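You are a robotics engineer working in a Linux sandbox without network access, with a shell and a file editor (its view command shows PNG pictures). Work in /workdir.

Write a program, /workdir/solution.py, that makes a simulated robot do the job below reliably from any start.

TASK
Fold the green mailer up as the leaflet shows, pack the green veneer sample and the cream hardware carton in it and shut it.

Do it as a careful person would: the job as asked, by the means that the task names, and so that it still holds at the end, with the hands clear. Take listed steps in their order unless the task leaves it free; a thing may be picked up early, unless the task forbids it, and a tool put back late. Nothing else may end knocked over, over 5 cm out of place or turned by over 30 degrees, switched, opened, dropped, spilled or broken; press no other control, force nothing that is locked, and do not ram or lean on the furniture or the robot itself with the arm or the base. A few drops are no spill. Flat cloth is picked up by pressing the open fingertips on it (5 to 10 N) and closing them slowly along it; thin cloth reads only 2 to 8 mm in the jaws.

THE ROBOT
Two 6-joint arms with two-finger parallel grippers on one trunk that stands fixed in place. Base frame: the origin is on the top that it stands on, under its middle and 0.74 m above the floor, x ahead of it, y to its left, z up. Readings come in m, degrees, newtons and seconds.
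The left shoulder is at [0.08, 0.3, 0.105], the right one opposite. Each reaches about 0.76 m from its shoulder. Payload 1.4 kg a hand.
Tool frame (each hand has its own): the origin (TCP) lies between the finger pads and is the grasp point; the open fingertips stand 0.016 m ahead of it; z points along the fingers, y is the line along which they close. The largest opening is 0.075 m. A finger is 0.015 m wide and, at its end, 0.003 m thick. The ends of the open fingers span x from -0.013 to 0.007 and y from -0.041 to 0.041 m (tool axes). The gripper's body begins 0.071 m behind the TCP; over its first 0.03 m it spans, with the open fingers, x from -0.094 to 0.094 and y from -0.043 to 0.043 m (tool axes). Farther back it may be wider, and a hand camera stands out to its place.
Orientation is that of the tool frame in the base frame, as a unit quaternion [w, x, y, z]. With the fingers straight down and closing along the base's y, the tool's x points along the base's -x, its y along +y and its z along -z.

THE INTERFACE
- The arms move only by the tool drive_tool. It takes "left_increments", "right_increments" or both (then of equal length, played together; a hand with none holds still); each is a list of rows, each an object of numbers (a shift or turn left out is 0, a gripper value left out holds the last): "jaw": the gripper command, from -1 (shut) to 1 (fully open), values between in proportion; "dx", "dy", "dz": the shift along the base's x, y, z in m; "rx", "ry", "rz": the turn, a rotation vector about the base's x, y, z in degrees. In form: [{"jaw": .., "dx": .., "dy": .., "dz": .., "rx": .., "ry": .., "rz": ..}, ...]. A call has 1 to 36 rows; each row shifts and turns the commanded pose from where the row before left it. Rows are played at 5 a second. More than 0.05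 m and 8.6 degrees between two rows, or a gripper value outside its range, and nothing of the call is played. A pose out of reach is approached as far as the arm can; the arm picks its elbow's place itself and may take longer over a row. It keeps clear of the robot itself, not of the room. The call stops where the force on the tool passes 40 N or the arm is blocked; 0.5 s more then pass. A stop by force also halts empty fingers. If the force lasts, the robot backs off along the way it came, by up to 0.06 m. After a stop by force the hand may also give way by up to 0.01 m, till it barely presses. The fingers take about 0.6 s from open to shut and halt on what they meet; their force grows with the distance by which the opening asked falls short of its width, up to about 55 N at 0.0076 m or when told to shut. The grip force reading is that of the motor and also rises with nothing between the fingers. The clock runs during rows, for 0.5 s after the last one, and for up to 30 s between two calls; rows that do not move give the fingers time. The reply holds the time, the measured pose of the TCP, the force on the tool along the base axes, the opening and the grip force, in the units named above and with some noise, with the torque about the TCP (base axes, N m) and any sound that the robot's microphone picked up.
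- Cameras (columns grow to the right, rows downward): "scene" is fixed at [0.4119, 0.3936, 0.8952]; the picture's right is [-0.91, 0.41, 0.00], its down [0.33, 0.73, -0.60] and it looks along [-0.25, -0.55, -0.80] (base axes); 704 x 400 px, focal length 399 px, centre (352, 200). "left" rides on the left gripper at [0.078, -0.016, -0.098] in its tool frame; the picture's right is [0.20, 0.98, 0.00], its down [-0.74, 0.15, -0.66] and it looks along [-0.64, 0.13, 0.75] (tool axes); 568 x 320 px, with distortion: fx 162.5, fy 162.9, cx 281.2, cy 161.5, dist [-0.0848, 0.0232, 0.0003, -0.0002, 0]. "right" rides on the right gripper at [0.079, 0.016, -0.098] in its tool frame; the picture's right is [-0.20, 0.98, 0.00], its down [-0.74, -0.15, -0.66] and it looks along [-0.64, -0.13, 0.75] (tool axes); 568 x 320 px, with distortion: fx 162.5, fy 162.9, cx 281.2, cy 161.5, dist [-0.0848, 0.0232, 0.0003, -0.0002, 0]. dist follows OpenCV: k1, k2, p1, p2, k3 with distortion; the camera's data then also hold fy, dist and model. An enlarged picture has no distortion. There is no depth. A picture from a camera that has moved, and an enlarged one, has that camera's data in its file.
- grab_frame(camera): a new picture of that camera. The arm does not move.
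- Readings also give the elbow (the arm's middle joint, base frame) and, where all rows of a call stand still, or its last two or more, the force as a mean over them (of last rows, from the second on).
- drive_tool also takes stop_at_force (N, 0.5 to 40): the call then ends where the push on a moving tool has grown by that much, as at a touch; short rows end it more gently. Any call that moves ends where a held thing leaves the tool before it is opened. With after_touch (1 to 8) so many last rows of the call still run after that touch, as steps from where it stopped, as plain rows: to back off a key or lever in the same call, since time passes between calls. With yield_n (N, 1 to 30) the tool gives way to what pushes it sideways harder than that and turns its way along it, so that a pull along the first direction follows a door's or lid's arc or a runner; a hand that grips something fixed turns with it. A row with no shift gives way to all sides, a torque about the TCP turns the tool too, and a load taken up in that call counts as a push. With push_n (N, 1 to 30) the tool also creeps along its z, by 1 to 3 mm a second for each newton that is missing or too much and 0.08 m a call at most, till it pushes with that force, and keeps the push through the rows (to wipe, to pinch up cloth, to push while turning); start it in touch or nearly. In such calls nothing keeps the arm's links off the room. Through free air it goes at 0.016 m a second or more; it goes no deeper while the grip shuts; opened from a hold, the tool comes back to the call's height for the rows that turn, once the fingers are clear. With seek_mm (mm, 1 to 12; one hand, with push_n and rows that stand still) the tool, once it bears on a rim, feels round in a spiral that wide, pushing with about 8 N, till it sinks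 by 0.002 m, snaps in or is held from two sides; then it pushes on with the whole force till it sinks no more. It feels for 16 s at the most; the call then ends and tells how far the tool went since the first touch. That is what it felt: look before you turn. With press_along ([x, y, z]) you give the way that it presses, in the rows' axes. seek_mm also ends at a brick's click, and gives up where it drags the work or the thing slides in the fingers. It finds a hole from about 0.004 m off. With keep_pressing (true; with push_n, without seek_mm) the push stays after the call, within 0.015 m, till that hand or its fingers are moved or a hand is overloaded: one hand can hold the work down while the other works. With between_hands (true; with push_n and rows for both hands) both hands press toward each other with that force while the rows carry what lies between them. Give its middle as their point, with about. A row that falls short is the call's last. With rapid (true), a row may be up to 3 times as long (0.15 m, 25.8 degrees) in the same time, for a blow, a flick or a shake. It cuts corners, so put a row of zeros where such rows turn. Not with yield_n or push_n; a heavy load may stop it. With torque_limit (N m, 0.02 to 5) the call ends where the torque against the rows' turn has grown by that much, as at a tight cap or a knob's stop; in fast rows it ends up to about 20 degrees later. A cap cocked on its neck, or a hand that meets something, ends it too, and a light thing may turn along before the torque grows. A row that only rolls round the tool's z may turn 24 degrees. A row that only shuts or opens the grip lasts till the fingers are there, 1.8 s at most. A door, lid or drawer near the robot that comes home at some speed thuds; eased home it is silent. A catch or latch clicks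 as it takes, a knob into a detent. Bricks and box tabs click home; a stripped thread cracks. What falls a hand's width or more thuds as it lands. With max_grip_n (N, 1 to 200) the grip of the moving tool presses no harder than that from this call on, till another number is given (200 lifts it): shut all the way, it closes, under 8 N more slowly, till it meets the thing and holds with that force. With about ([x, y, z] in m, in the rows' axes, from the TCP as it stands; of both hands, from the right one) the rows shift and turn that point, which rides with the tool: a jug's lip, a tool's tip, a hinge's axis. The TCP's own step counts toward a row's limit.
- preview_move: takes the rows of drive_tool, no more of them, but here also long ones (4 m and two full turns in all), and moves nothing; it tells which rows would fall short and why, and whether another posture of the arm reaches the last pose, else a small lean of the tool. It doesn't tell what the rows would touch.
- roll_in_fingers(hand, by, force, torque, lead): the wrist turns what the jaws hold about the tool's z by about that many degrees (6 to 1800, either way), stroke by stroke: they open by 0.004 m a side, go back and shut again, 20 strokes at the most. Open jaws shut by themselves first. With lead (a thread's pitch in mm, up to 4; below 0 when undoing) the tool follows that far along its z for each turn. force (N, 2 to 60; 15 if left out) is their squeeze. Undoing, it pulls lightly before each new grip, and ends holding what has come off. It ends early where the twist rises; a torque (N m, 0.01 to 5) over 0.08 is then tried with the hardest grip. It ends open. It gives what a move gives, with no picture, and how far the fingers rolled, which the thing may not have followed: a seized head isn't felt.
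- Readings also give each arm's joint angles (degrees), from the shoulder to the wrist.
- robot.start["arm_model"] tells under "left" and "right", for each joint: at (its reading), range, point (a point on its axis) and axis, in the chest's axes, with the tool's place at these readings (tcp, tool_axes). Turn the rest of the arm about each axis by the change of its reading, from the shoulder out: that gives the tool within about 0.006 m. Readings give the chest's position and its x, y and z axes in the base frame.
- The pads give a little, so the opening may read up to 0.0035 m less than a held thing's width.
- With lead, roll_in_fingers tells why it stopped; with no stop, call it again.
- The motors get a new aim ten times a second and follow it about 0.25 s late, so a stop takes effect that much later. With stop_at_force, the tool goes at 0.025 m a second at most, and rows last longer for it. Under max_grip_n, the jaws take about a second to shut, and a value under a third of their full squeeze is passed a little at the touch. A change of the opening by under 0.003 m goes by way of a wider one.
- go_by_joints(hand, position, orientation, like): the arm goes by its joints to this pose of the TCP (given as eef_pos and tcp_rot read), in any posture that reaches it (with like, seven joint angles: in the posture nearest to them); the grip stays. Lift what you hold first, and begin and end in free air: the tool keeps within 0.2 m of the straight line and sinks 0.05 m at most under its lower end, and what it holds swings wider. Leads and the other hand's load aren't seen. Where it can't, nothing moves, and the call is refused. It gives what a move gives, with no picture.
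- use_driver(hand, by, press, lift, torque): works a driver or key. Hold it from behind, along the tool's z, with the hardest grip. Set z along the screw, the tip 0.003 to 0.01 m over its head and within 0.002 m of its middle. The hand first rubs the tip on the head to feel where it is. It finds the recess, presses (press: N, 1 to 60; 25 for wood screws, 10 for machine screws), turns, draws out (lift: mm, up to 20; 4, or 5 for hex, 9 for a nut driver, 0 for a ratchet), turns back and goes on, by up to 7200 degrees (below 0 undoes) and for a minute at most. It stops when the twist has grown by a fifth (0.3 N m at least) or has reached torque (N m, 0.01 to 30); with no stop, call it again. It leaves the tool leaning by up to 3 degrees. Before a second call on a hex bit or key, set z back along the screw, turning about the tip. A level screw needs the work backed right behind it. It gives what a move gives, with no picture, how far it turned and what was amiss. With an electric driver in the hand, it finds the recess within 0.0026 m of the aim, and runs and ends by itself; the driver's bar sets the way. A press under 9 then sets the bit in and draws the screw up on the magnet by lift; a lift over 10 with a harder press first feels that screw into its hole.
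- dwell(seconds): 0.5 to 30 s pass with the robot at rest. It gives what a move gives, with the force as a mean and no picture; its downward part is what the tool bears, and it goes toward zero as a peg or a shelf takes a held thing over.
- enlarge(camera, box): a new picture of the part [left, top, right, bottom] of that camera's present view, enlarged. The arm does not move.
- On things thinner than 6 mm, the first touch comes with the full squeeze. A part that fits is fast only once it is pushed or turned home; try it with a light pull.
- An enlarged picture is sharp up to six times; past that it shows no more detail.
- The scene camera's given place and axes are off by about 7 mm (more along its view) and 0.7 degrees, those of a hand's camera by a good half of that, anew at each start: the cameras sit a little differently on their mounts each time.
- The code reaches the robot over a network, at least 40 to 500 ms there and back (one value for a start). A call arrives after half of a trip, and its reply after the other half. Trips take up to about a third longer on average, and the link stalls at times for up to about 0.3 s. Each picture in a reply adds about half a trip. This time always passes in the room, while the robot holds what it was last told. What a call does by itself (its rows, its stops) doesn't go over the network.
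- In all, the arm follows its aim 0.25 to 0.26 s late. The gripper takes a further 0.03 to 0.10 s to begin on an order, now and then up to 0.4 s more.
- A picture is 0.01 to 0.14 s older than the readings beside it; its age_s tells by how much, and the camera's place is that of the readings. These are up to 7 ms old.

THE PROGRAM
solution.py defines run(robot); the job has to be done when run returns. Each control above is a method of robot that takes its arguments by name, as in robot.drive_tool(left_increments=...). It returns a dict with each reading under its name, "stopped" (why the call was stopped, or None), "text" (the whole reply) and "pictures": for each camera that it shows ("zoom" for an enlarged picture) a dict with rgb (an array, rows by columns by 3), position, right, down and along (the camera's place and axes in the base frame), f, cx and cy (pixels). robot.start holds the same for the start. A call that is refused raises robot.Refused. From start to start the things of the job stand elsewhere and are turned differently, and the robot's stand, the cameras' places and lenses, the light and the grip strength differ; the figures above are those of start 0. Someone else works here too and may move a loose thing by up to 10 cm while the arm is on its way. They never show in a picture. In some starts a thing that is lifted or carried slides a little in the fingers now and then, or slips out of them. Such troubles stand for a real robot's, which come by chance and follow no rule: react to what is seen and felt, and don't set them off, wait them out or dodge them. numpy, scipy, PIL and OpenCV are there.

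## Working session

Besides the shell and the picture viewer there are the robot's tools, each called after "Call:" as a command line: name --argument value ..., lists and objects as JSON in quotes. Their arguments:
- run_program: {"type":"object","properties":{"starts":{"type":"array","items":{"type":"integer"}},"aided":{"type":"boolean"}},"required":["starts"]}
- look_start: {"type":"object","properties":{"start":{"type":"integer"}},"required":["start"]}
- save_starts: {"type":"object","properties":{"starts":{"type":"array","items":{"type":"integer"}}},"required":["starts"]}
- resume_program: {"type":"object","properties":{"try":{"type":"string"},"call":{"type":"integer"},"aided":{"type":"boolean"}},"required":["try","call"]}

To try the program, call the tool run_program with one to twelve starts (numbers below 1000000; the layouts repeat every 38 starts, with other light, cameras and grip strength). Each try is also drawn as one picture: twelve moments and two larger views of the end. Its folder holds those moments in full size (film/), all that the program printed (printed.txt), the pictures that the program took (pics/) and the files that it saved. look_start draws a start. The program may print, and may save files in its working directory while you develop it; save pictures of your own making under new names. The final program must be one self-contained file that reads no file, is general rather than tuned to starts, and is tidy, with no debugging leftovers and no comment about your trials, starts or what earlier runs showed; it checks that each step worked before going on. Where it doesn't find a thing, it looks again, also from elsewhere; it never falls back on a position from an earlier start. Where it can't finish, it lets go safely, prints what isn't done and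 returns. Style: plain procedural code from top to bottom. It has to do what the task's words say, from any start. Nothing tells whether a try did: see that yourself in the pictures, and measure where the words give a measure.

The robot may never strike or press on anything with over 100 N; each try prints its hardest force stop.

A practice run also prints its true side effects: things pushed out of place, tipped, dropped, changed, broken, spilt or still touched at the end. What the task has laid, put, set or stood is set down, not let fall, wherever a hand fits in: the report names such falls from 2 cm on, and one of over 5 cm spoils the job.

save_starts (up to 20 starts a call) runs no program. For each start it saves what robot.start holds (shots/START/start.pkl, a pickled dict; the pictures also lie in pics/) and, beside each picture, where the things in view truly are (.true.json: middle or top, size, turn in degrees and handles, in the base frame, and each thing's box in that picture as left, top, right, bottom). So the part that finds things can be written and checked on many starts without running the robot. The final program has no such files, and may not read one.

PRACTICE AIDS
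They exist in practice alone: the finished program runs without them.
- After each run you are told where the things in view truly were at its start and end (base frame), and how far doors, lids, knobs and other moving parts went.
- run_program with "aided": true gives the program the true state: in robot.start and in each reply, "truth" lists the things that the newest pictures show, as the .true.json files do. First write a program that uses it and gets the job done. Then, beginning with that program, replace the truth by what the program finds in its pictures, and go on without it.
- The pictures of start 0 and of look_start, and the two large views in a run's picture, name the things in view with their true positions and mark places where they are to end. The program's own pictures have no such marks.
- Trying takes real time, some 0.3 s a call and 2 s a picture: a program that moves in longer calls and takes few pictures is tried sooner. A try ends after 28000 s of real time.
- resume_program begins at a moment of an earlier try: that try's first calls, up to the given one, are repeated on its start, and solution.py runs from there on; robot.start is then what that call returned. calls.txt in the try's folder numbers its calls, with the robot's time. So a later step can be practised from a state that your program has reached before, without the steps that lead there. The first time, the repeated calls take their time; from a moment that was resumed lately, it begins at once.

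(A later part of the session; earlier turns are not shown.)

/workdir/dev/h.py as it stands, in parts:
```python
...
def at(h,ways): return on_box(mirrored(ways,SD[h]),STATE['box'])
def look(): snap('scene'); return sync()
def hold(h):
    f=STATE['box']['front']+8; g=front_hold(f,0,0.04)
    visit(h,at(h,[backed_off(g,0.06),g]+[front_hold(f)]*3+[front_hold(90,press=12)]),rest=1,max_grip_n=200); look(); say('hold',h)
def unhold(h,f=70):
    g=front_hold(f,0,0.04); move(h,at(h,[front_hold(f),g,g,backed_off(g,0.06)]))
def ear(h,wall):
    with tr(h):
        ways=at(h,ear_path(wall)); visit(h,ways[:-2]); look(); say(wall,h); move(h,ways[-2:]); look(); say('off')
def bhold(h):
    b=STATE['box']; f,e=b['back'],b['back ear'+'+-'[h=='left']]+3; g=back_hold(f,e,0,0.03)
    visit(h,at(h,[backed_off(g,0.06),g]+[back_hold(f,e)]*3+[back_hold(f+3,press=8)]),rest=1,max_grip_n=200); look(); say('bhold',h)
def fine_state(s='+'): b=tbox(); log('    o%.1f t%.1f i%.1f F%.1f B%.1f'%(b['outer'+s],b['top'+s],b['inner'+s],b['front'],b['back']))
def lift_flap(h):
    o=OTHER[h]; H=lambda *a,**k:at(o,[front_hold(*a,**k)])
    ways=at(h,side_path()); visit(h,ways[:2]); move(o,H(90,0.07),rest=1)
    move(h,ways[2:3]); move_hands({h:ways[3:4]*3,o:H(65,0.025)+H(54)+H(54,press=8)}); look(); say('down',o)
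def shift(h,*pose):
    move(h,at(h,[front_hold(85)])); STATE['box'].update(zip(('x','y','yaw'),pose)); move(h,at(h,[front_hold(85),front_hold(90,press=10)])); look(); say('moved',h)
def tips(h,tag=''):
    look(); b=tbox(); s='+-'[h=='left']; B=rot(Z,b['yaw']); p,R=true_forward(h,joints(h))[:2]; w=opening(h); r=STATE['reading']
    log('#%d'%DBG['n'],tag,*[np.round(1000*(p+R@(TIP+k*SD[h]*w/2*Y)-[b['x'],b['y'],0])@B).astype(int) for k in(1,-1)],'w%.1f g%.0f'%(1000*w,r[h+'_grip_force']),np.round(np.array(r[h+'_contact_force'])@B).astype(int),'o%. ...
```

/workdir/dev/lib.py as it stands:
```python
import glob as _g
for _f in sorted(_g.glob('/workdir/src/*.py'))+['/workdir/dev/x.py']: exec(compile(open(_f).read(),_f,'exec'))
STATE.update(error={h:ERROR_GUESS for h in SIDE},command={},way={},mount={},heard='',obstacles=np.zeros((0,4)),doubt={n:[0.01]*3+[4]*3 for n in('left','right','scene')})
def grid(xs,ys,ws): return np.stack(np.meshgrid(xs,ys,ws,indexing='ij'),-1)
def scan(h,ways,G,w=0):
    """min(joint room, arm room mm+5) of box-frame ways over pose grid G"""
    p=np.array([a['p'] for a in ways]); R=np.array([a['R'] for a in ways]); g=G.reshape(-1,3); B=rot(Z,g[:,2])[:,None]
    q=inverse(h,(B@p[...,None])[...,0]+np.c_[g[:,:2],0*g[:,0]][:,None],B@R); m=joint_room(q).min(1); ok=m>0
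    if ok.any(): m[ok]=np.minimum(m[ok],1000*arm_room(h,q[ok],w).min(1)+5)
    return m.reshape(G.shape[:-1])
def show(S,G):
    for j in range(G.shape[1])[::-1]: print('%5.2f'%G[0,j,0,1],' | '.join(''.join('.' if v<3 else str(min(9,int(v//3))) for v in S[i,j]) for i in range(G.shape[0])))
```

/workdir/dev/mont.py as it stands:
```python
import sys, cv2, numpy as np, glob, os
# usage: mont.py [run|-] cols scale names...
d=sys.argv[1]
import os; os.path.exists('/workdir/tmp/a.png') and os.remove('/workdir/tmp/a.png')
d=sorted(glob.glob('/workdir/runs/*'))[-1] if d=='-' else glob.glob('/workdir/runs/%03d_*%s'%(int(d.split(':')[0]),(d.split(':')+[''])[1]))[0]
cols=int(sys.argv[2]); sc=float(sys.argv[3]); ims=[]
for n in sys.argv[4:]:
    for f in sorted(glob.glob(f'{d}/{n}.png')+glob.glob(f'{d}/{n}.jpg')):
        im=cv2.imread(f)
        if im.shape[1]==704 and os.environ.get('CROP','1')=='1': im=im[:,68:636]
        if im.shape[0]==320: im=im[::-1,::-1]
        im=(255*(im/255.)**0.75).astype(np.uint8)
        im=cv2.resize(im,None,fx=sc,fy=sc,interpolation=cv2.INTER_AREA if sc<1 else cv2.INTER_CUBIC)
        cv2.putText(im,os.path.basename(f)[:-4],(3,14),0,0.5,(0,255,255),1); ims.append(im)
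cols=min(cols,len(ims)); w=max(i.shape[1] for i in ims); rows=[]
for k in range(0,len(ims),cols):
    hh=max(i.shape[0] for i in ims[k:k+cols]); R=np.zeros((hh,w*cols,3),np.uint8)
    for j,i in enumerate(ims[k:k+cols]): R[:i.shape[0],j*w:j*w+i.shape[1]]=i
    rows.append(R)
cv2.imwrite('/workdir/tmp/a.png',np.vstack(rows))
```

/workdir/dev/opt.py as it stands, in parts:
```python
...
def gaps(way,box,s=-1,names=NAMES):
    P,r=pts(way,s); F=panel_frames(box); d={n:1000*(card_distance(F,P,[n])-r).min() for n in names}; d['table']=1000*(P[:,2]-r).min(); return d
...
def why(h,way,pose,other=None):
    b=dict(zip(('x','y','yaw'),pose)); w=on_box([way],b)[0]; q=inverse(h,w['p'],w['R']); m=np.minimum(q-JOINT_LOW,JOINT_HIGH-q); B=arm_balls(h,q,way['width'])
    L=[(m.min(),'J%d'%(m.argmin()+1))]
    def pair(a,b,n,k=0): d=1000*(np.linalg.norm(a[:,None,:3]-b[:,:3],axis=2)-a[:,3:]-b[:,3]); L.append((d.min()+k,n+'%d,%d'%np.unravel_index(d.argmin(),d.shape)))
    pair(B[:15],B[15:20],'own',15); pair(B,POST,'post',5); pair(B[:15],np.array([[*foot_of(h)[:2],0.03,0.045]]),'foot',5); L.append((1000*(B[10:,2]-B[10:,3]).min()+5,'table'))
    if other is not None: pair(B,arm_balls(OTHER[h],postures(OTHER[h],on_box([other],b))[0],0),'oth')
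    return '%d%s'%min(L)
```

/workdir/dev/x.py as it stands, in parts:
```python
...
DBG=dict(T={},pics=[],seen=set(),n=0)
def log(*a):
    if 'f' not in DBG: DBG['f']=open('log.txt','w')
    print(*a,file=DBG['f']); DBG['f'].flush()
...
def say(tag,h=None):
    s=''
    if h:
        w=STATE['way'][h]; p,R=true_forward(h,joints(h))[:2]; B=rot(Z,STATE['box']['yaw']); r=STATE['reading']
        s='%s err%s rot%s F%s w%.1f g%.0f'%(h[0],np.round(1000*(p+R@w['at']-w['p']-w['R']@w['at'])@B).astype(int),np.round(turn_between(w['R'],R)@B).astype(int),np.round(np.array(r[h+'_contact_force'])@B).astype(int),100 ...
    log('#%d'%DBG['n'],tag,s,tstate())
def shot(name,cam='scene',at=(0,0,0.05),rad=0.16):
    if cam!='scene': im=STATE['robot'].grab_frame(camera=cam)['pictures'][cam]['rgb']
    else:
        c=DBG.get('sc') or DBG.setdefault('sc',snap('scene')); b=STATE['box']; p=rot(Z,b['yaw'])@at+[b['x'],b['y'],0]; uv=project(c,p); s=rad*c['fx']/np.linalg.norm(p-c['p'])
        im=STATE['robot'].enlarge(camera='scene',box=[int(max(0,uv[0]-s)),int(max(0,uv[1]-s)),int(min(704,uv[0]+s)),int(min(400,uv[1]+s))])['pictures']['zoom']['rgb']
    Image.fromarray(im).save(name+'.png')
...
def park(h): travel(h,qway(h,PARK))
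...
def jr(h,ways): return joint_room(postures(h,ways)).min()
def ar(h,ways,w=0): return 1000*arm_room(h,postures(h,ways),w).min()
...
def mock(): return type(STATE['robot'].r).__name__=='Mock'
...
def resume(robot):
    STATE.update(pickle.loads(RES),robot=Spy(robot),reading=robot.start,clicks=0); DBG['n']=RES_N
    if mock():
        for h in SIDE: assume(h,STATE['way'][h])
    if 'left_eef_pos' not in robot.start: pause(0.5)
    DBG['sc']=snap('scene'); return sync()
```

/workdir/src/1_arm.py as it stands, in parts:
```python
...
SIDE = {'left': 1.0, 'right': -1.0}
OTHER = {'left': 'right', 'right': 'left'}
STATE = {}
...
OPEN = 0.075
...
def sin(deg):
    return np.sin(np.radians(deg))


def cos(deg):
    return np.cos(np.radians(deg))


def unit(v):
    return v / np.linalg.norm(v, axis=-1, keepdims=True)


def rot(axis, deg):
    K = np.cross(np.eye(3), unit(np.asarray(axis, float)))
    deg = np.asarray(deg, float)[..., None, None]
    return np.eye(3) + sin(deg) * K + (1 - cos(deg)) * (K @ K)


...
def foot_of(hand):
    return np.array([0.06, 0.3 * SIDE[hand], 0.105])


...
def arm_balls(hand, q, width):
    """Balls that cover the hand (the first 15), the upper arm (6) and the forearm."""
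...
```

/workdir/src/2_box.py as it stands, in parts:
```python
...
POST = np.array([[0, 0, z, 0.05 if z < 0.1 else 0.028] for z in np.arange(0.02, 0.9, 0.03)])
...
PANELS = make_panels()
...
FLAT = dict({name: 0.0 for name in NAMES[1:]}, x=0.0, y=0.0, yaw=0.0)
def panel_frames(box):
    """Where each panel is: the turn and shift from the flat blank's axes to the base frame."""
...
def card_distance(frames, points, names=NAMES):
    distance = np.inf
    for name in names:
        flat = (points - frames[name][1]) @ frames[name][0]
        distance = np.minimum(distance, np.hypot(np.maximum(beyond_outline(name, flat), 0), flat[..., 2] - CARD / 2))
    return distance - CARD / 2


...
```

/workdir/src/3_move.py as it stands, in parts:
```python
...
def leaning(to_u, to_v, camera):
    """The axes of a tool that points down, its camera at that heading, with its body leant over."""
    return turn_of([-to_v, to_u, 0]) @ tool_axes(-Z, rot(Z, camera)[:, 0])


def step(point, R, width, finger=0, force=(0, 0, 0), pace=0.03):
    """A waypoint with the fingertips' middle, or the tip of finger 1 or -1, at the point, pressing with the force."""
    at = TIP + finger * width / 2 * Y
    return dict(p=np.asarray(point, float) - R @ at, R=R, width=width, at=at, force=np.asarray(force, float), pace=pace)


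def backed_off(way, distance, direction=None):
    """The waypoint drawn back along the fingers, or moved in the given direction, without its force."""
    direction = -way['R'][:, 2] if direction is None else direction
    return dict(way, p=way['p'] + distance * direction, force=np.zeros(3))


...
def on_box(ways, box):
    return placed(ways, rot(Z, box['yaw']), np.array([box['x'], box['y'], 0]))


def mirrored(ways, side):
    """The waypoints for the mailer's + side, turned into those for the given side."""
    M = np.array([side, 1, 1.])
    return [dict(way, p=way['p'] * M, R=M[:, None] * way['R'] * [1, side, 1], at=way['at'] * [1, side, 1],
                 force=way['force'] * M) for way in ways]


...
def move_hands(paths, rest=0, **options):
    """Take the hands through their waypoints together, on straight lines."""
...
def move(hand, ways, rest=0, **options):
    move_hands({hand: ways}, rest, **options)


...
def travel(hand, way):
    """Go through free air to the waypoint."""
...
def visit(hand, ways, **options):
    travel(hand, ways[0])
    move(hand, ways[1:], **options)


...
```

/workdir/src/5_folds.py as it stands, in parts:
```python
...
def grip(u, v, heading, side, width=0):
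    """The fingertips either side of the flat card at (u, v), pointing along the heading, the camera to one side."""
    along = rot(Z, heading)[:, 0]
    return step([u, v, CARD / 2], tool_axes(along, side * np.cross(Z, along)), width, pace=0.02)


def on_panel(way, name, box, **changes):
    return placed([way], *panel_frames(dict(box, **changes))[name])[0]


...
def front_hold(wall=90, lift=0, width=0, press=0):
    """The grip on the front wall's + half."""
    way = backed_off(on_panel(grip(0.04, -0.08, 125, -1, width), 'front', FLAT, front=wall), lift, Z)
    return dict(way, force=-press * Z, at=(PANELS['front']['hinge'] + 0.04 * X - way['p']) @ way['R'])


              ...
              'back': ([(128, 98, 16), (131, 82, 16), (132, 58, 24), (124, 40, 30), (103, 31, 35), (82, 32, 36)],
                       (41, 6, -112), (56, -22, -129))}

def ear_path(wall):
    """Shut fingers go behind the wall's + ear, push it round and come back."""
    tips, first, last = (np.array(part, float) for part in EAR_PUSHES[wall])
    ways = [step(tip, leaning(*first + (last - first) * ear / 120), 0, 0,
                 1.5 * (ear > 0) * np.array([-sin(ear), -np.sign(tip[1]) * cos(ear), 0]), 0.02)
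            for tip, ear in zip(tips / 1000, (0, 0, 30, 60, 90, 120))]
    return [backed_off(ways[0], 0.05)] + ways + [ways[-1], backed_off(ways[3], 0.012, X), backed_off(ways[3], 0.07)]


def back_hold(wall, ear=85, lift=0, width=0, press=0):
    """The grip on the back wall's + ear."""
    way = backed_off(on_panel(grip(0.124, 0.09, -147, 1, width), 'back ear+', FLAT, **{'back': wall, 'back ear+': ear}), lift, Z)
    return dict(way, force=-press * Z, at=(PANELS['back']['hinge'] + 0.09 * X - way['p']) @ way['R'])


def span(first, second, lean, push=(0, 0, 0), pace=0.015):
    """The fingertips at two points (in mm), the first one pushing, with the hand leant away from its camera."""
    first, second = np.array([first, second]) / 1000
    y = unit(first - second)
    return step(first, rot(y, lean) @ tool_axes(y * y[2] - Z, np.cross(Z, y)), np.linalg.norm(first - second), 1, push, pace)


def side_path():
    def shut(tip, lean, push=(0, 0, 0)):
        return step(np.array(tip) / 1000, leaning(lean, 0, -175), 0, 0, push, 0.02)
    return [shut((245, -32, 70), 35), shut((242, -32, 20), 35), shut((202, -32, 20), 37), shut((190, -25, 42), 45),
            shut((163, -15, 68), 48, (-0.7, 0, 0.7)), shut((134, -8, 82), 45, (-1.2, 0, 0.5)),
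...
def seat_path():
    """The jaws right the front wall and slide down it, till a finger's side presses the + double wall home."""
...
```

```bash
cd /workdir && python3 - <<'E'
s=open('src/5_folds.py').read()
i=s.index("def back_hold"); j=s.index("def span")
s=s[:i]+'''def ear_hold(name, wall, ear=85, width=0, press=0):
    """The grip on the front or back wall's + ear."""
    way = grip(0.124, 0.09, -147, 1, width) if name == 'back' else grip(0.124, -0.088, 107, 1, width)
    way = on_panel(way, name + ' ear+', FLAT, **{name: wall, name + ' ear+': ear})
    return dict(way, force=-press * Z, at=(PANELS[name]['hinge'] + 0.09 * X - way['p']) @ way['R'])


def under_flap(tip, lean, push=(0, 0, 0)):
    return step(np.array(tip) / 1000, leaning(lean, 0, -175), 0, 0, push, 0.02)


'''+s[j:]
s=s.replace('''    def shut(tip, lean, push=(0, 0, 0)):
        return step(np.array(tip) / 1000, leaning(lean, 0, -175), 0, 0, push, 0.02)
''','').replace('shut((','under_flap((')
open('src/5_folds.py','w').write(s)
s=open('dev/h.py').read()
i=s.index("def bhold"); j=s.index("def fine_state")
s=s[:i]+'''def ehold(h,n):
    b=STATE['box']; f,e=b[n],b[n+' ear'+'+-'[h=='left']]+3; g=ear_hold(n,f,e,0.03)
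    visit(h,at(h,[backed_off(g,0.06),g]+[ear_hold(n,f,e)]*3+[ear_hold(n,f+3,press=8)]),rest=1,max_grip_n=200); look(); say('ehold',h)
def unehold(h,n): g=ear_hold(n,86,width=0.016); move(h,at(h,[g,g,backed_off(g,0.06)]))
'''+s[j:]
s=s.replace("def hold(h):","def hold(h,to=90):").replace("[front_hold(90,press=12)]","[front_hold(to,press=12)]").replace("H(90,0.07)","H(70,0.075)").replace("H(65,0.025)","H(60,0.025)")
s=s.replace("def shift(h,*pose):","def shift(h,*pose,f=85):").replace("front_hold(85)","front_hold(f)").replace("front_hold(90,press=10)","front_hold(f,press=10)")
open('dev/h.py','w').write(s)
E
cat > dev/x4.py <<'E'
def pre(h):
    lift_flap(h); P=side_path(); up=under_flap((80,-8,58),45,(-2,0,0))
    move(h,at(h,P[4:6]+[under_flap((107,-8,72),45,(-1.5,0,0)),up,up])); look(); say('max',h); move(h,at(h,[under_flap((150,-8,58),45),under_flap((200,-8,90),45)])); look(); say('set')
def main(robot):
    resume(robot); unhold('left'); park('left'); look(); hold('right',70); pre('left')
    for f in (70,80,88): move('right',at('right',[front_hold(f,press=8)]),rest=1); look(); say('C')
    if mock() or STATE['box']['outer-']<40: pre('left')
    unhold('right',62); park('right'); look(); hold('left',66); shift('left',.255,.005,-76,f=64)
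    h='right'; lift_flap(h); ways=at(h,side_path()); move(h,ways[4:7]); look(); say('6',h)
E
./rs 33 133; ./mo 26 dev/res.py dev/h.py dev/x4.py
```

```text
mock: sim 78 s, 35 calls, cpu 0.8 s
@ tight left row 8 of 10 [ 26. -14. 149.  20.  50. 118.] ["resume(robot); unhold('left'); park('left'); look("]
@ tight left row 8 of 10 [ 26. -14. 149.  20.  50. 118.] ["if mock() or STATE['box']['outer-']<40: pre('left'"]
```

```bash
cd /workdir && python3 - <<'E'
s=open('dev/x4.py').read()
s=s.replace("hold('right',70); pre","hold('right',70); shift('right',.255,-.005,-102,f=70); pre")
i=s.index("    h='right'; lift_flap")
s=s[:i]+'''    h='right'; pre(h); unhold('left',60); look(); ehold('left','front'); ways=at(h,side_path()); move(h,ways[4:7]); look(); say('6',h)
    move('left',at('left',[ear_hold('front',88,press=10)])); move(h,ways[7:8]); look(); say('7',h); unehold('left','front'); look(); say('alone',h)
    ehold('left','back'); move('left',at('left',[ear_hold('back',89,press=10)])); look(); say('back up','left'); ways=at(h,side_path())
    move(h,ways[8:],rest=2); tips(h,'shut'); g=dict(ways[-1],width=0.03); move(h,[g,g,backed_off(g,0.08)]); look()
    ways=at(h,seat_path()); visit(h,ways); look(); say('seated',h); unehold('left','back'); look(); say('free'); park('left')
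'''
open('dev/x4.py','w').write(s)
E
./mo 26 dev/res.py dev/h.py dev/x4.py
```

```text
mock: sim 131 s, 55 calls, cpu 1.2 s
```

Call:
resume_program --try "033_start26" --call 133 --aided true

```text
start 26: the program ran to its end; ended at 440 s after 76 calls; force stops 0; side effects: none; picture: runs/044_start26/film.png
truly, at the start (base frame, m): green mailer middle [0.246, -0.018, 0.002], turned 49.0 degrees; green veneer sample middle [0.312, -0.277, 0.008], turned -155.0 degrees; green mailer inside top [0.243, -0.016, 0.003], turned 49.0 degrees; cream hardware carton middle [0.254, 0.339, 0.009], turned 5.0 degrees; green mailer right inner wall middle [0.373, 0.131, 0.002], turned to 0.0 degrees (shut 90.0, open 0.0); green mailer right wall top middle [0.352, 0.105, 0.002], turned to 0.0 degrees (shut 90.0, open 0.0); green mailer left front ear middle [0.233, -0.165, 0.002], turned to -0.0 degrees (shut 90.0, open 0.0); green mailer right back ear middle [0.259, 0.128, 0.002], turned to 0.0 degrees (shut 90.0, open 0.0); green mailer right outer wall middle [0.33, 0.08, 0.002], turned to -0.0 degrees (shut 90.0, open 0.0); green mailer front wall middle [0.312, -0.075, 0.002], turned to 0.0 degrees (shut 90.0, open 0.0); green mailer right lid wing middle [0.186, 0.177, 0.002], turned to 0.0 degrees (shut 90.0, open 0.0); green mailer right front ear middle [0.389, 0.017, 0.002], turned to -0.0 degrees (shut 90.0, open 0.0); green mailer left outer wall middle [0.162, -0.116, 0.002], turned to -0.0 degrees (shut 90.0, open 0.0); green mailer left wall top middle [0.14, -0.142, 0.002], turned to 0.0 degrees (shut 90.0, open 0.0); green mailer left inner wall middle [0.118, -0.167, 0.002], turned to 0.0 degrees (shut 90.0, open 0.0);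 green mailer back wall middle [0.18, 0.038, 0.002], turned to -0.0 degrees (shut 90.0, open 0.0)
truly, at the end (base frame, m): green mailer middle [0.245, 0.014, 0.002], turned -74.0 degrees; green veneer sample middle [0.312, -0.277, 0.008], turned -155.0 degrees; green mailer inside top [0.248, 0.015, 0.003], turned -74.0 degrees; cream hardware carton middle [0.254, 0.339, 0.009], turned 5.0 degrees; green mailer front wall middle [0.191, -0.001, 0.032], turned to 91.1 degrees (shut 90.0, open 0.0); green mailer right wall top middle [0.27, -0.078, 0.062], turned to 93.8 degrees (shut 90.0, open 0.0); green mailer right outer wall middle [0.271, -0.081, 0.032], turned to 89.6 degrees (shut 90.0, open 0.0); green mailer right back ear middle [0.302, -0.069, 0.032], turned to 89.5 degrees (shut 90.0, open 0.0); green mailer back wall middle [0.3, 0.03, 0.032], turned to 87.6 degrees (shut 90.0, open 0.0); green mailer right lid wing middle [0.334, -0.075, 0.118], turned to -0.5 degrees (shut 90.0, open 0.0); green mailer lid middle [0.305, 0.031, 0.117], turned to -0.9 degrees (shut 90.0, open 0.0); green mailer left front ear middle [0.189, 0.098, 0.03], turned to 86.8 degrees (shut 90.0, open 0.0); green mailer left back ear middle [0.25, 0.117, 0.032], turned to 82.5 degrees (shut 90.0, open 0.0); green mailer left outer wall middle [0.212, 0.132, 0.021], turned to 39.4 degrees (shut 90.0, open 0.0); green mailer tuck flap middle [0.31, 0.032, 0.199], turned to -1.0 degrees (shut 90.0, open 0.0); green mailer left lid wing middle [0.266, 0.131, 0.119], turned to 26.1 degrees (shut 90.0, open 0.0)
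truly, parts that move: green mailer right inner wall turns from 90 (shut) to 0 (open) degrees: 0 at the start, 0 to 107.8 on the way, 85.6 at the end; green mailer right wall top turns from 90 (shut) to 0 (open) degrees: 0 at the start, 0 to 93.8 on the way, 93.8 at the end; green mailer left front ear turns from 90 (shut) to 0 (open) degrees: -0 at the start, -0 to 124.8 on the way, 86.8 at the end; green mailer right back ear turns from 90 (shut) to 0 (open) degrees: 0 at the start, 0 to 120 on the way, 89.5 at the end; green mailer right outer wall turns from 90 (shut) to 0 (open) degrees: -0 at the start, -0 to 107.8 on the way, 89.6 at the end; green mailer front wall turns from 90 (shut) to 0 (open) degrees: 0 at the start, 0 to 91.2 on the way, 91.1 at the end; green mailer right lid wing turns from 90 (shut) to 0 (open) degrees: 0 at the start, -0.5 to 0 on the way, -0.5 at the end; green mailer right front ear turns from 90 (shut) to 0 (open) degrees: -0 at the start, -0 to 127.8 on the way, 89.5 at the end
```

```bash
cd /workdir && ./lg
```

```text
== 044_start26
#140 hold r err[4 -4 -4] rot[0 -1 1] F[-1 -2 12] w2.0 g60 M242,-20,-92 F=70 B=52 fe+=62 be+=57 fe-=63 be-=58 w-=26
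#143 moved r err[3 -4 -1] rot[0 0 1] F[5 -1 13] w2.0 g60 M252,-5,-102 
#149 down r err[2 -1 -1] rot[-1 0 0] F[3 -1 9] w2.0 g60 M252,-7,-103 F=55 o-=21 t-=9 i-=8
#151 max l err[0 2 8] rot[0 -2 0] F[-3 -1 1] w0.0 g42 M252,-7,-103 B=49 o-=107 i-=4 fe-=125 be-=119
#153 set M252,-7,-103 o-=52 t-=1 i-=1 fe-=67 be-=62
#155 C M251,-7,-103 F=70 o-=47 fe-=69
#157 C M252,-6,-103 F=80 o-=43 fe-=75
#159 C M252,-6,-103 F=88 fe-=83
#165 hold l err[-3 -8 -6] rot[-2 0 0] F[2 0 12] w2.0 g60 M251,-2,-103 F=67 fe-=67
#168 moved l err[-1 -6 -4] rot[-1 0 -1] F[3 3 8] w2.0 g60 M252,4,-76 F=65
#174 down l err[-2 -5 -3] rot[-2 0 0] F[1 0 9] w2.0 g60 M249,6,-75 F=55 o+=21 t+=9 i+=8
#176 max r err[-2 2 10] rot[0 2 0] F[2 0 4] w0.0 g41 M249,6,-75 o+=108 t+=10 i+=6 fe+=128 be+=120
#178 set M249,6,-75 B=48 o+=52 t+=1 i+=1 fe+=67 be+=62
#183 ehold l err[-1 -1 -1] rot[0 0 0] F[-2 0 8] w2.0 g60 M247,6,-76 F=61 fe-=84
#185 6 r err[-2 0 4] rot[0 1 1] F[0 1 -1] w71.7 g0 M248,6,-75 o+=89 fe+=89 be+=89
#188 7 r err[4 1 -3] rot[-1 -1 -1] F[5 0 4] w64.4 g0 M249,7,-75 F=87 o+=90 t+=24 i+=21 be+=93
#190 alone r err[3 0 -2] rot[-1 -1 0] F[2 0 4] w64.4 g1 M248,10,-75 F=86 i+=19 fe-=81
#193 ehold l err[0 0 1] rot[0 0 0] F[0 0 9] w2.0 g61 M248,11,-75 F=84 B=51 fe-=79 be-=84
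#195 back up l err[3 -3 -1] rot[-1 0 0] F[-1 1 11] w2.0 g60 M248,11,-75 B=88 be+=90
#198 shut [91 -16 12] [100 -16 12] w8.7 g53 [-2 0 0] o90 t72 i108 F82 B88
 ! 202 stopped in row 10 (right hand): the held thing left the tool; the commanded pose is now the measured one
 ! 205 heard: click, click
#206 seated r err[0 -1 -3] rot[-1 0 0] F[-1 -1 -1] w30.3 g0 M253,10,-72 F=91 t+=94 i+=86 o-=39 fe-=87 be-=83
#208 free M245,14,-74 
```

```bash
cd /workdir
python3 - <<'E'
s=open('src/5_folds.py').read()
s=s.rstrip()+'''


def wing_hold(wing, lid, width=0, press=0, lean=10, side=-1, back=88):
    way = on_panel(grip(0.117, 0.188, -90 - lean, side, width), 'wing+', FLAT, back=back, lid=lid, **{'wing+': wing})
    return dict(way, force=-press * Z, at=([0.087, 0.04, 0.062] - way['p']) @ way['R'])


'''
open('src/5_folds.py','w').write(s)
E
cat > tmp/o3.py <<'E'
exec(open('/workdir/dev/opt.py').read())
S=[(0,0),(45,0),(94,0),(94,25),(94,50)]
for side in(-1,1):
  for lean in (-15,0,15):
    W=[wing_hold(w,l,lean=lean,side=side) for w,l in S]; W=[backed_off(W[0],.04)]+W+[backed_off(W[-1],.04)]
    g=[min((round(v),k) for k,v in gaps(w,dict(FLAT,back=88,front=88,lid=s[1],**{'wing+':s[0],'outer+':90,'top+':90,'inner+':90}),names=['lid','tuck','front','outer+']).items()) for w,s in zip(W[1:],S)]
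    print(side,lean,min(g))
    for pose in [(.24,0,-90),(.28,0,-90),(.32,0,-90)]: print('  ',pose[0],*[why('right',w,pose,mirrored([w],-1)[0]) for w in W])
E
python3 tmp/o3.py
```

```text
-1 -15 (-2, 'tuck')
   0.24 -35oth14,14 -39oth14,14 -57J6 -15J6 -38oth26,26 -51oth26,26 -52oth26,26
   0.28 -35oth14,14 -39oth14,14 -52J6 -20J6 -29oth26,26 -44oth26,26 -47oth26,26
   0.32 -35oth14,14 -39oth14,14 -49J6 -23J6 -20oth26,26 -34oth26,26 -38oth26,26
-1 0 (15, 'tuck')
   0.24 -3J4 -1J6 -56J6 -32oth26,26 -53oth26,26 -60oth26,26 -59oth26,26
   0.28 -5J4 2J6 -51J6 -24oth26,26 -44oth26,26 -55oth26,26 -60oth26,26
   0.32 -8J4 2J4 -47J6 -17J6 -34oth26,26 -44oth26,26 -53oth26,26
-1 15 (7, 'front')
   0.24 5J4 6J6 -55J6 -49oth26,26 -64oth26,26 -65oth26,26 -54oth26,26
   0.28 4J4 9J6 -50J6 -40oth26,26 -56oth26,26 -64oth26,26 -67oth26,26
   0.32 2J4 11J6 -45J6 -31oth26,26 -45oth26,26 -48oth26,26 -64oth26,26
1 -15 (-24, 'tuck')
   0.24 -80oth25,25 -58oth25,25 -87oth26,26 -7J4 -6oth26,26 -24oth26,26 -28oth26,26
   0.28 -77oth25,25 -64oth26,26 -81oth26,26 -13J4 2oth26,26 -12oth26,26 -17oth26,26
   0.32 -60oth26,26 -70oth26,26 -72oth26,26 -23J4 9oth26,26 -2oth26,26 -6oth26,26
1 0 (-6, 'tuck')
   0.24 -36oth26,26 -36oth26,26 -25oth26,26 -1oth26,26 -21oth26,26 -38oth26,26 -46oth26,26
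   0.28 -28oth26,26 -28oth26,26 -18oth26,26 1J4 -12oth26,26 -25oth26,26 -35oth26,26
   0.32 -22oth26,26 -22oth26,26 -12oth26,26 -3J4 -3oth26,26 -11oth26,26 -21oth26,26
1 15 (-1, 'tuck')
   0.24 4J4 13J4 19J4 -18oth26,26 -37oth26,26 -52oth26,26 -56oth26,26
   0.28 1J4 11J4 19J4 -9oth26,26 -25oth26,26 -36oth26,26 -52oth26,26
   0.32 -2J4 7J4 17J4 -2oth26,26 -14oth26,26 -16oth26,26 -35oth26,26
```

```bash
cd /workdir && python3 - <<'E'
s=open('src/5_folds.py').read()
i=s.index("def wing_hold")
s=s[:i]+'''def lid_path():
    """One finger pushes the + wing in while the other, behind the lid, brings the lid half-way down."""
    def way(u, lid, push=(0, 0, 0), up=0):
        wing = np.array([u, 59 - 62 * sin(lid) - 34 * cos(lid), 62.5 + 62 * cos(lid) - 34 * sin(lid) + up])
        return span(wing + (0, 39, 18), wing, 42, push)
    return [way(145, -8, up=30), way(125, -8), way(79, -6, (-2, 0, 0))] + [
        way(79, lid, (-2, -0.8 * cos(lid), -1.5)) for lid in (5, 20, 35, 50, 50)] + [way(110, 48, up=8), way(140, 48, up=40)]


def tuck_paths():
    """One hand backs the mailer. The other bends the tuck flap over the front wall, draws it up, pushes it in and shuts the lid."""
    pusher, backer = [], []
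    for v, z, wall, push_v, push_z in (
            (-45, 195, 85, 0, 0), (-62, 160, 82, 0, -1), (-84, 118, 78, 0, -1.5), (-93, 70, 74, 0, -3), (-89, 49, 68, 1.5, -3),
            (-77, 38, 62, 2.8, -2), (-69, 38, 62, 3.3, 0), (-68, 60, 62, 3.3, 0), (-66, 88, 62, 3.3, 0), (-44, 90, 62, 3.5, 0),
            (-44, 90, 62, 3.5, 0), (-45, 68, 62, 3.5, -2), (-45, 68, 62, 3.5, -2), (-72, 74, 62, 0, 0), (-68, 125, 75, 0, 0),
            (-34, 125, 80, 0, 0), (-38, 95, 80, 0, -4), (-42, 64, 80, 0, -8), (-42, 64, 80, 0, -8), (-42, 66, 80, 0, 0), (-42, 120, 80, 0, 0)):
        pusher.append(step(np.array([0, v, z]) / 1000, front_hold(wall)['R'], 0, 0, (0, push_v, push_z), 0.012))
        backer.append(step([0, 0.065, 0.045], leaning(12, 0, 0), 0, 0, -max(push_v - 1, 0) * Y))
    return pusher, [backed_off(backer[0], 0.05, unit(Y + 2 * Z))] + backer[1:-1] + [backed_off(backer[0], 0.05, unit(Y + 2 * Z))]


'''
s=s.replace("""(41, 6, -112), (56, -22, -129))}""","""(41, 6, -112), (56, -22, -129)),
              'wing': ([(135, 85, 120), (129, 64, 120), (125, 34, 120), (110, 17, 120), (88, 12, 120), (62, 19, 120)],
                       (45, 8, -175), (45, -8, -170))}""")
open('src/5_folds.py','w').write(s)
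E
cat > tmp/o3.py <<'E'
exec(open('/workdir/dev/opt.py').read())
B=dict(FLAT,back=88,front=88,**{'outer+':90,'top+':90,'inner+':90,'front ear+':90,'back ear+':90,'wing+':100})
G=lambda w,b:{k:round(v) for k,v in gaps(w,b).items() if v<5}
P,K=tuck_paths()
for pose in [(.24,0,-90),(.26,0,-80)]:
    print(*[why('right',w,pose,mirrored([front_hold()],-1)[0]) for w in ear_path('wing')])
    print(*[why('right',w,pose,mirrored([w],-1)[0]) for w in lid_path()])
    print(*[why('right',w,pose,k) for w,k in zip(P,mirrored(K,-1))],'|',*[why('left',k,pose) for k in mirrored(K[:2],-1)])
for w,l in zip(lid_path()[2:],(0,5,20,35,50,50,50)): print(G(w,dict(B,lid=l)))
print(G(K[1],dict(B,lid=40)))
E
python3 tmp/o3.py
```

```text
6J4 20J4 22J4 28J4 23J6 13J6 4J6 4J6 27J6 11J4
27J6 20J6 6J6 5J6 4J6 2J6 2J6 2J6 12J6 24J6
20oth26,24 25oth26,23 45table 36post26,8 21post26,8 15post26,7 24post26,7 25post26,8 28post26,9 40J3 40J3 36J3 36J3 20post26,8 45table 1oth26,24 6oth26,24 20oth26,24 20oth26,24 19oth26,24 28oth26,24 | 18J4 30J4
-4J4 9J4 12J4 19J4 27J4 30J6 21J6 21J6 25J4 6J4
36J4 32J6 20J6 20J6 19J6 19J6 19J6 19J6 28J6 39J6
18oth26,24 26oth26,24 45table 37J3 30J3 26J3 27J3 30J3 36J3 38J3 38J3 34J3 34J3 33J3 44oth26,24 2oth26,24 4oth26,25 13oth26,25 13oth26,25 13oth26,25 27oth26,24 | 19J4 31J4
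{'lid': -1, 'tuck': 5, 'wing+': -1}
{'lid': -1, 'wing+': -1}
{'lid': 3, 'wing+': -1}
{'lid': 5, 'wing+': -1}
{'lid': 1, 'wing+': -1}
{'lid': 1, 'wing+': -1}
{}
{'back': 0, 'lid': 0}
```

```bash
cd /workdir && python3 - <<'E'
s=open('src/5_folds.py').read()
s=s.replace("wing + (0, 39, 18)","wing + (-7, 39, 18)").replace("way(79,","way(81,").replace("(45, -8, -170)","(45, -8, -160)").replace(", 80, 0, ",", 70, 0, ").replace("125, 75, 0","125, 70, 0")
open('src/5_folds.py','w').write(s)
E
cat >> dev/h.py <<'E'
def pack(name,z):
    t=DBG['T'][name]; c=np.array(t['centre']); h='left' if c[1]>0 else 'right'; b=STATE['box']; best=(-99,)
    for turn,flip,lean in product((0,180),(0,180),(-15,0,15)):
        g=step([0,0,0.003],rot(Z,turn)@leaning(lean,0,0),0); o=dict(g,width=OPEN)
        A=on_box([backed_off(o,.05),o,g,g,g,g,g,backed_off(g,.1,Z)],dict(x=c[0],y=c[1],yaw=t['yaw']))
        g=backed_off(g,z,Z); o=dict(g,width=OPEN)
        Bw=on_box([backed_off(g,.1-z,Z),backed_off(g,.01,Z),dict(g,pace=.006),g,o,o,backed_off(o,.1-z,Z)],dict(b,yaw=b['yaw']+flip))
        if jr(h,A+Bw)>best[0]: best=(jr(h,A+Bw),A,Bw)
    _,A,Bw=best; visit(h,A,max_grip_n=20); say('got',h); visit(h,Bw); park(h); look(); say('packed'); log(np.round(DBG['T'][name]['centre'],3))
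E
cat > dev/x4.py <<'E'
def main(robot):
    resume(robot); hold('right',88); shift('right',.255,-.005,-104,f=88); h='left'; ways=at(h,side_path())
    visit(h,at(h,[under_flap((225,-20,75),40)])+ways[3:7]); tips(h,'6'); move(h,ways[7:],rest=2); tips(h,'shut'); g=dict(ways[-1],width=0.03); move(h,[g,g,backed_off(g,0.08)]); look()
    visit(h,at(h,seat_path())); look(); say('seated',h); shift('right',.25,0,-90,f=88)
    ear('left','wing'); unhold('right',88); park('right'); look(); hold('left',88); ear('right','wing'); unhold('left',88); park('left'); park('right'); look(); shot('a')
    pack('green veneer sample',.003); pack('cream hardware carton',.019); shot('b'); say('all in')
    P=lid_path(); two=lambda W:move_hands({h:at(h,W) for h in SIDE})
    for h in SIDE: travel(h,at(h,P)[0])
    two(P[1:3]); look(); say('wings','right'); two(P[3:-2]); look(); say('lid','right'); shot('c'); two(P[-2:]); look(); say('off')
E
./rs 44 209; ./mo 26 dev/res.py dev/h.py dev/x4.py
```

```text
mock: sim 129 s, 43 calls, cpu 2.3 s
```

Call:
resume_program --try "044_start26" --call 209 --aided true

```text
start 26: the program ran to its end; ended at 558 s after 52 calls; force stops 0; side effects: none; picture: runs/045_start26/film.png
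truly, at the start (base frame, m): green mailer middle [0.246, -0.018, 0.002], turned 49.0 degrees; green veneer sample middle [0.312, -0.277, 0.008], turned -155.0 degrees; green mailer inside top [0.243, -0.016, 0.003], turned 49.0 degrees; cream hardware carton middle [0.254, 0.339, 0.009], turned 5.0 degrees; green mailer right inner wall middle [0.373, 0.131, 0.002], turned to 0.0 degrees (shut 90.0, open 0.0); green mailer right wall top middle [0.352, 0.105, 0.002], turned to 0.0 degrees (shut 90.0, open 0.0); green mailer left front ear middle [0.233, -0.165, 0.002], turned to -0.0 degrees (shut 90.0, open 0.0); green mailer right back ear middle [0.259, 0.128, 0.002], turned to 0.0 degrees (shut 90.0, open 0.0); green mailer right outer wall middle [0.33, 0.08, 0.002], turned to -0.0 degrees (shut 90.0, open 0.0); green mailer front wall middle [0.312, -0.075, 0.002], turned to 0.0 degrees (shut 90.0, open 0.0); green mailer right lid wing middle [0.186, 0.177, 0.002], turned to 0.0 degrees (shut 90.0, open 0.0); green mailer right front ear middle [0.389, 0.017, 0.002], turned to -0.0 degrees (shut 90.0, open 0.0); green mailer left outer wall middle [0.162, -0.116, 0.002], turned to -0.0 degrees (shut 90.0, open 0.0); green mailer left wall top middle [0.14, -0.142, 0.002], turned to 0.0 degrees (shut 90.0, open 0.0); green mailer left inner wall middle [0.118, -0.167, 0.002], turned to 0.0 degrees (shut 90.0, open 0.0); green mailer back wall middle [0.18, 0.038, 0.002], turned to -0.0 degrees (shut 90.0, open 0.0)
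truly, at the end (base frame, m): green mailer middle [0.263, 0.0, 0.002], turned -95.0 degrees; green veneer sample middle [0.26, -0.003, 0.011], turned -95.0 degrees; green mailer inside top [0.267, -0.001, 0.003], turned -95.0 degrees; cream hardware carton middle [0.254, 0.339, 0.009], turned 5.0 degrees; green mailer left inner wall middle [0.278, 0.167, 0.07], turned to 0.5 degrees (shut 90.0, open 0.0); green mailer left wall top middle [0.276, 0.146, 0.044], turned to 9.5 degrees (shut 90.0, open 0.0); green mailer left outer wall middle [0.274, 0.121, 0.021], turned to 40.5 degrees (shut 90.0, open 0.0); green mailer left front ear middle [0.237, 0.102, 0.033], turned to 79.3 degrees (shut 90.0, open 0.0); green mailer right lid wing middle [0.316, -0.115, 0.118], turned to 11.3 degrees (shut 90.0, open 0.0); green mailer left back ear middle [0.306, 0.095, 0.032], turned to 80.5 degrees (shut 90.0, open 0.0); green mailer left lid wing middle [0.317, 0.09, 0.12], turned to 70.8 degrees (shut 90.0, open 0.0); green mailer right wall top middle [0.255, -0.095, 0.062], turned to 92.9 degrees (shut 90.0, open 0.0); green mailer right back ear middle [0.289, -0.098, 0.033], turned to 89.5 degrees (shut 90.0, open 0.0); green mailer right outer wall middle [0.255, -0.099, 0.032], turned to 89.5 degrees (shut 90.0, open 0.0); green mailer right inner wall middle [0.255, -0.092, 0.032], turned to 86.5 degrees (shut 90.0, open 0.0); green mailer tuck flap middle [0.337, -0.007, 0.198], turned to -0.0 degrees (shut 90.0, open 0.0)
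truly, parts that move: green mailer right inner wall turns from 90 (shut) to 0 (open) degrees: 0 at the start, 0 to 107.8 on the way, 86.5 at the end; green mailer right wall top turns from 90 (shut) to 0 (open) degrees: 0 at the start, 0 to 93.8 on the way, 92.9 at the end; green mailer left front ear turns from 90 (shut) to 0 (open) degrees: -0 at the start, -0 to 124.8 on the way, 79.3 at the end; green mailer right back ear turns from 90 (shut) to 0 (open) degrees: 0 at the start, 0 to 120 on the way, 89.5 at the end; green mailer right outer wall turns from 90 (shut) to 0 (open) degrees: -0 at the start, -0 to 107.8 on the way, 89.5 at the end; green mailer front wall turns from 90 (shut) to 0 (open) degrees: 0 at the start, 0 to 91.2 on the way, 84.6 at the end; green mailer right lid wing turns from 90 (shut) to 0 (open) degrees: 0 at the start, -0.5 to 27.7 on the way, 11.3 at the end; green mailer right front ear turns from 90 (shut) to 0 (open) degrees: -0 at the start, -0 to 127.8 on the way, 89.4 at the end
```

```bash
cd /workdir && ./lg
```

```text
== 045_start26
#213 hold r err[-1 7 -1] rot[1 0 0] F[-1 3 11] w2.0 g60 M254,19,-74 tilt2 F=88 B=87 o+=90 t+=94 i+=86 fe+=90 be+=90 o-=39 fe-=83 be-=81 w-=26
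#216 moved r err[0 1 -1] rot[0 0 1] F[-1 0 11] w2.0 g60 M257,-2,-103 
#219 6 [-109 -6 86] [-113 -72 59] w71.6 g0 [-2 1 0] o88 t-3 i-4 F88 B85
#222 shut [-114 -21 17] [-114 -21 17] w0.0 g43 [-4 0 7] o90 t-3 i11 F88 B85
 ! 226 stopped in row 11 (left hand): the held thing left the tool; the commanded pose is now the measured one
#230 seated l err[0 -2 -2] rot[0 0 0] F[0 1 0] w30.3 g0 M256,-10,-106 B=85 o-=45 t-=11 fe-=85 w-=80
#233 moved r err[2 10 -1] rot[2 -1 -3] F[0 2 11] w2.2 g60 M266,-6,-94 F=86 o-=43 fe-=81
#236 wing l err[2 -2 4] rot[0 -1 -1] F[-1 0 1] w0.0 g42 M267,-6,-94 L=-4 w-=111
#238 off M267,-6,-94 L=-1 w-=71
#244 hold l err[0 0 0] rot[0 0 0] F[-1 1 12] w2.0 g60 M271,-6,-94 tilt4 F=91 o-=41 fe-=87 be-=80
#247 wing r err[11 25 3] rot[4 -2 -4] F[7 3 1] w0.0 g41 M269,4,-91 tilt1 F=89 L=14 T=-2 w+=28 fe-=85 be-=87
#249 off M263,-2,-95 B=91 L=1 w+=11
#256 got r err[0 -3 -4] rot[-1 0 0] F[0 0 -2] w51.7 g18 M263,-2,-95 
 ! 258 the right forearm leant on something, up to 10 N
#260 packed M263,0,-95 F=85 B=86 L=-1 T=-0 fe-=79 be-=80
[0.26 -0.003 0.011]
 ! 261 left hand out of reach, approached as far as the arm can: row 4 (row 4: the arm would meet the robot's body; short by 0.005 m and 0.0 degrees)
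,A,Bw=best; visit(h,A,max_grip_n=20); say('got',h); visit(h,Bw); park(h); look(); say('packed'); log(np.round(DBG['T'][name]['centre'],
 File "solution.py", line 428, in visit
 travel(hand, ways[0])
 File "solution.py", line 423, in travel
 play({hand: (q, [STATE['way'][hand]['width']] * (len(q) // 3) + [way['width']] * (len(q) - len(q) // 3))})
 File "solution.py", line 934, in play
 _play(tracks,**o)
 File "solution.py", line 355, in play
 raise Trouble('a move was cut short (%s)' % (reply['stopped'] or 'out of reach'))
<run_path>.Trouble: a move was cut short (out of reach)
```

```bash
cd /workdir && cat > tmp/r2.py <<'E'
exec(open('/workdir/dev/opt.py').read())
import sys,glob
d=glob.glob('runs/%03d_*'%int(sys.argv[1]))[0]; S=pickle.load(open(d+'/states.pkl','rb')); h=sys.argv[2]
for n in sys.argv[3:]:
    STATE.update(pickle.loads(S[int(n)])); q=STATE['command'][h]; B=arm_balls(h,q,OPEN); L=[]
    def pair(a,b,n): d=1000*(np.linalg.norm(a[:,None,:3]-b[:,:3],axis=2)-a[:,3:]-b[:,3]); L.append('%s %d (%d,%d)'%(n,d.min(),*np.unravel_index(d.argmin(),d.shape)))
    pair(B[:15],B[15:20],'own'); pair(B,POST,'post'); pair(B[:15],np.array([[*foot_of(h)[:2],0.03,0.045]]),'foot'); pair(B,arm_balls(OTHER[h],STATE['command'][OTHER[h]],OPEN),'oth')
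    c=card_distance(panel_frames(STATE['box']),B[:,:3])-B[:,3]
    print(n,np.round(q),L,'card %d (%d)'%(1000*c.min(),c.argmin()))
E
python3 tmp/r2.py 45 right 246 247 257 258; python3 tmp/r2.py 45 left 260 261; python3 dev/mont.py - 2 0.7 'a.png' 'b.png'
```

```text
246 [ 21. -15. 136.  28.  55. 101.] ['own 128 (11,0)', 'post 192 (15,2)', 'foot 185 (7,0)', 'oth 97 (4,3)'] card -20 (3)
247 [ 21. -15. 136.  28.  55. 101.] ['own 128 (11,0)', 'post 192 (15,2)', 'foot 185 (7,0)', 'oth 97 (4,3)'] card -10 (1)
257 [ 56.  15.  87.  64.  84. -33.] ['own 140 (14,3)', 'post 143 (22,12)', 'foot 238 (14,0)', 'oth 184 (26,6)'] card -18 (7)
258 [ 56.  15.  87.  64.  84. -33.] ['own 140 (14,3)', 'post 143 (22,12)', 'foot 238 (14,0)', 'oth 184 (26,6)'] card -18 (7)
260 [-10. -20. 103.  70.  90.   0.] ['own 67 (14,2)', 'post 201 (20,11)', 'foot 192 (14,0)', 'oth 461 (20,20)'] card 89 (15)
261 [-12. -26. 136.  54.  91.  -6.] ['own -25 (14,0)', 'post 194 (20,11)', 'foot 72 (14,0)', 'oth 453 (20,20)'] card 84 (6)Traceback (most recent call last):
  File "/workdir/dev/mont.py", line 15, in <module>
    cols=min(cols,len(ims)); w=max(i.shape[1] for i in ims); rows=[]
                               ~~~^^^^^^^^^^^^^^^^^^^^^^^^^
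ValueError: max() iterable argument is empty
```

View /workdir/tmp/a.png

```text
The path /workdir/tmp/a.png does not exist. Please provide a valid path.
```

```bash
cd /workdir && cat dev/mont.py | head -14
python3 - <<'E'
s=open('src/5_folds.py').read()
s=s.replace("(129, 64, 120), (125, 34, 120), (110, 17, 120), (88, 12, 120), (62, 19, 120)","(130, 64, 117), (128, 25, 117), (113, 8, 117), (88, 6, 117), (52, 22, 117)").replace("1.5 * (ear > 0)","(3 if wall == 'wing' else 1.5) * (ear > 0)")
open('src/5_folds.py','w').write(s)
s=open('dev/h.py').read()
s=s.replace("g=backed_off(g,z,Z); o=dict(g,width=OPEN)","g=backed_off(g,z,Z); o=dict(g,width=.06)").replace("if jr(h,A+Bw)>best[0]: best=(jr(h,A+Bw),A,Bw)","sc=min(jr(h,A+Bw),ar(h,A+Bw))\n        if sc>best[0]: best=(sc,A,Bw)")
open('dev/h.py','w').write(s)
s=open('dev/x4.py').read()
s=s.replace("h='left'; ways=at(h,side_path())","h='left'; ways=at(h,side_path())\n    visit(h,at(h,[under_flap((150,10,135),45),under_flap((130,15,120),45)]+[under_flap((132,66,120),45,(0,3,0))]*3+[under_flap((150,10,135),45)])); look(); say('flat')")
s=s.replace("say('seated',h);","say('seated',h); assert mock() or STATE['clicks'];")
open('dev/x4.py','w').write(s)
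E
./mo 26 dev/res.py dev/h.py dev/x4.py
```

```text
import sys, cv2, numpy as np, glob, os
# usage: mont.py [run|-] cols scale names...
d=sys.argv[1]
import os; os.path.exists('/workdir/tmp/a.png') and os.remove('/workdir/tmp/a.png')
d=sorted(glob.glob('/workdir/runs/*'))[-1] if d=='-' else glob.glob('/workdir/runs/%03d_*%s'%(int(d.split(':')[0]),(d.split(':')+[''])[1]))[0]
cols=int(sys.argv[2]); sc=float(sys.argv[3]); ims=[]
for n in sys.argv[4:]:
    for f in sorted(glob.glob(f'{d}/{n}.png')+glob.glob(f'{d}/{n}.jpg')):
        im=cv2.imread(f)
        if im.shape[1]==704 and os.environ.get('CROP','1')=='1': im=im[:,68:636]
        if im.shape[0]==320: im=im[::-1,::-1]
        im=(255*(im/255.)**0.75).astype(np.uint8)
        im=cv2.resize(im,None,fx=sc,fy=sc,interpolation=cv2.INTER_AREA if sc<1 else cv2.INTER_CUBIC)
        cv2.putText(im,os.path.basename(f)[:-4],(3,14),0,0.5,(0,255,255),1); ims.append(im)
mock: sim 135 s, 45 calls, cpu 2.7 s
```

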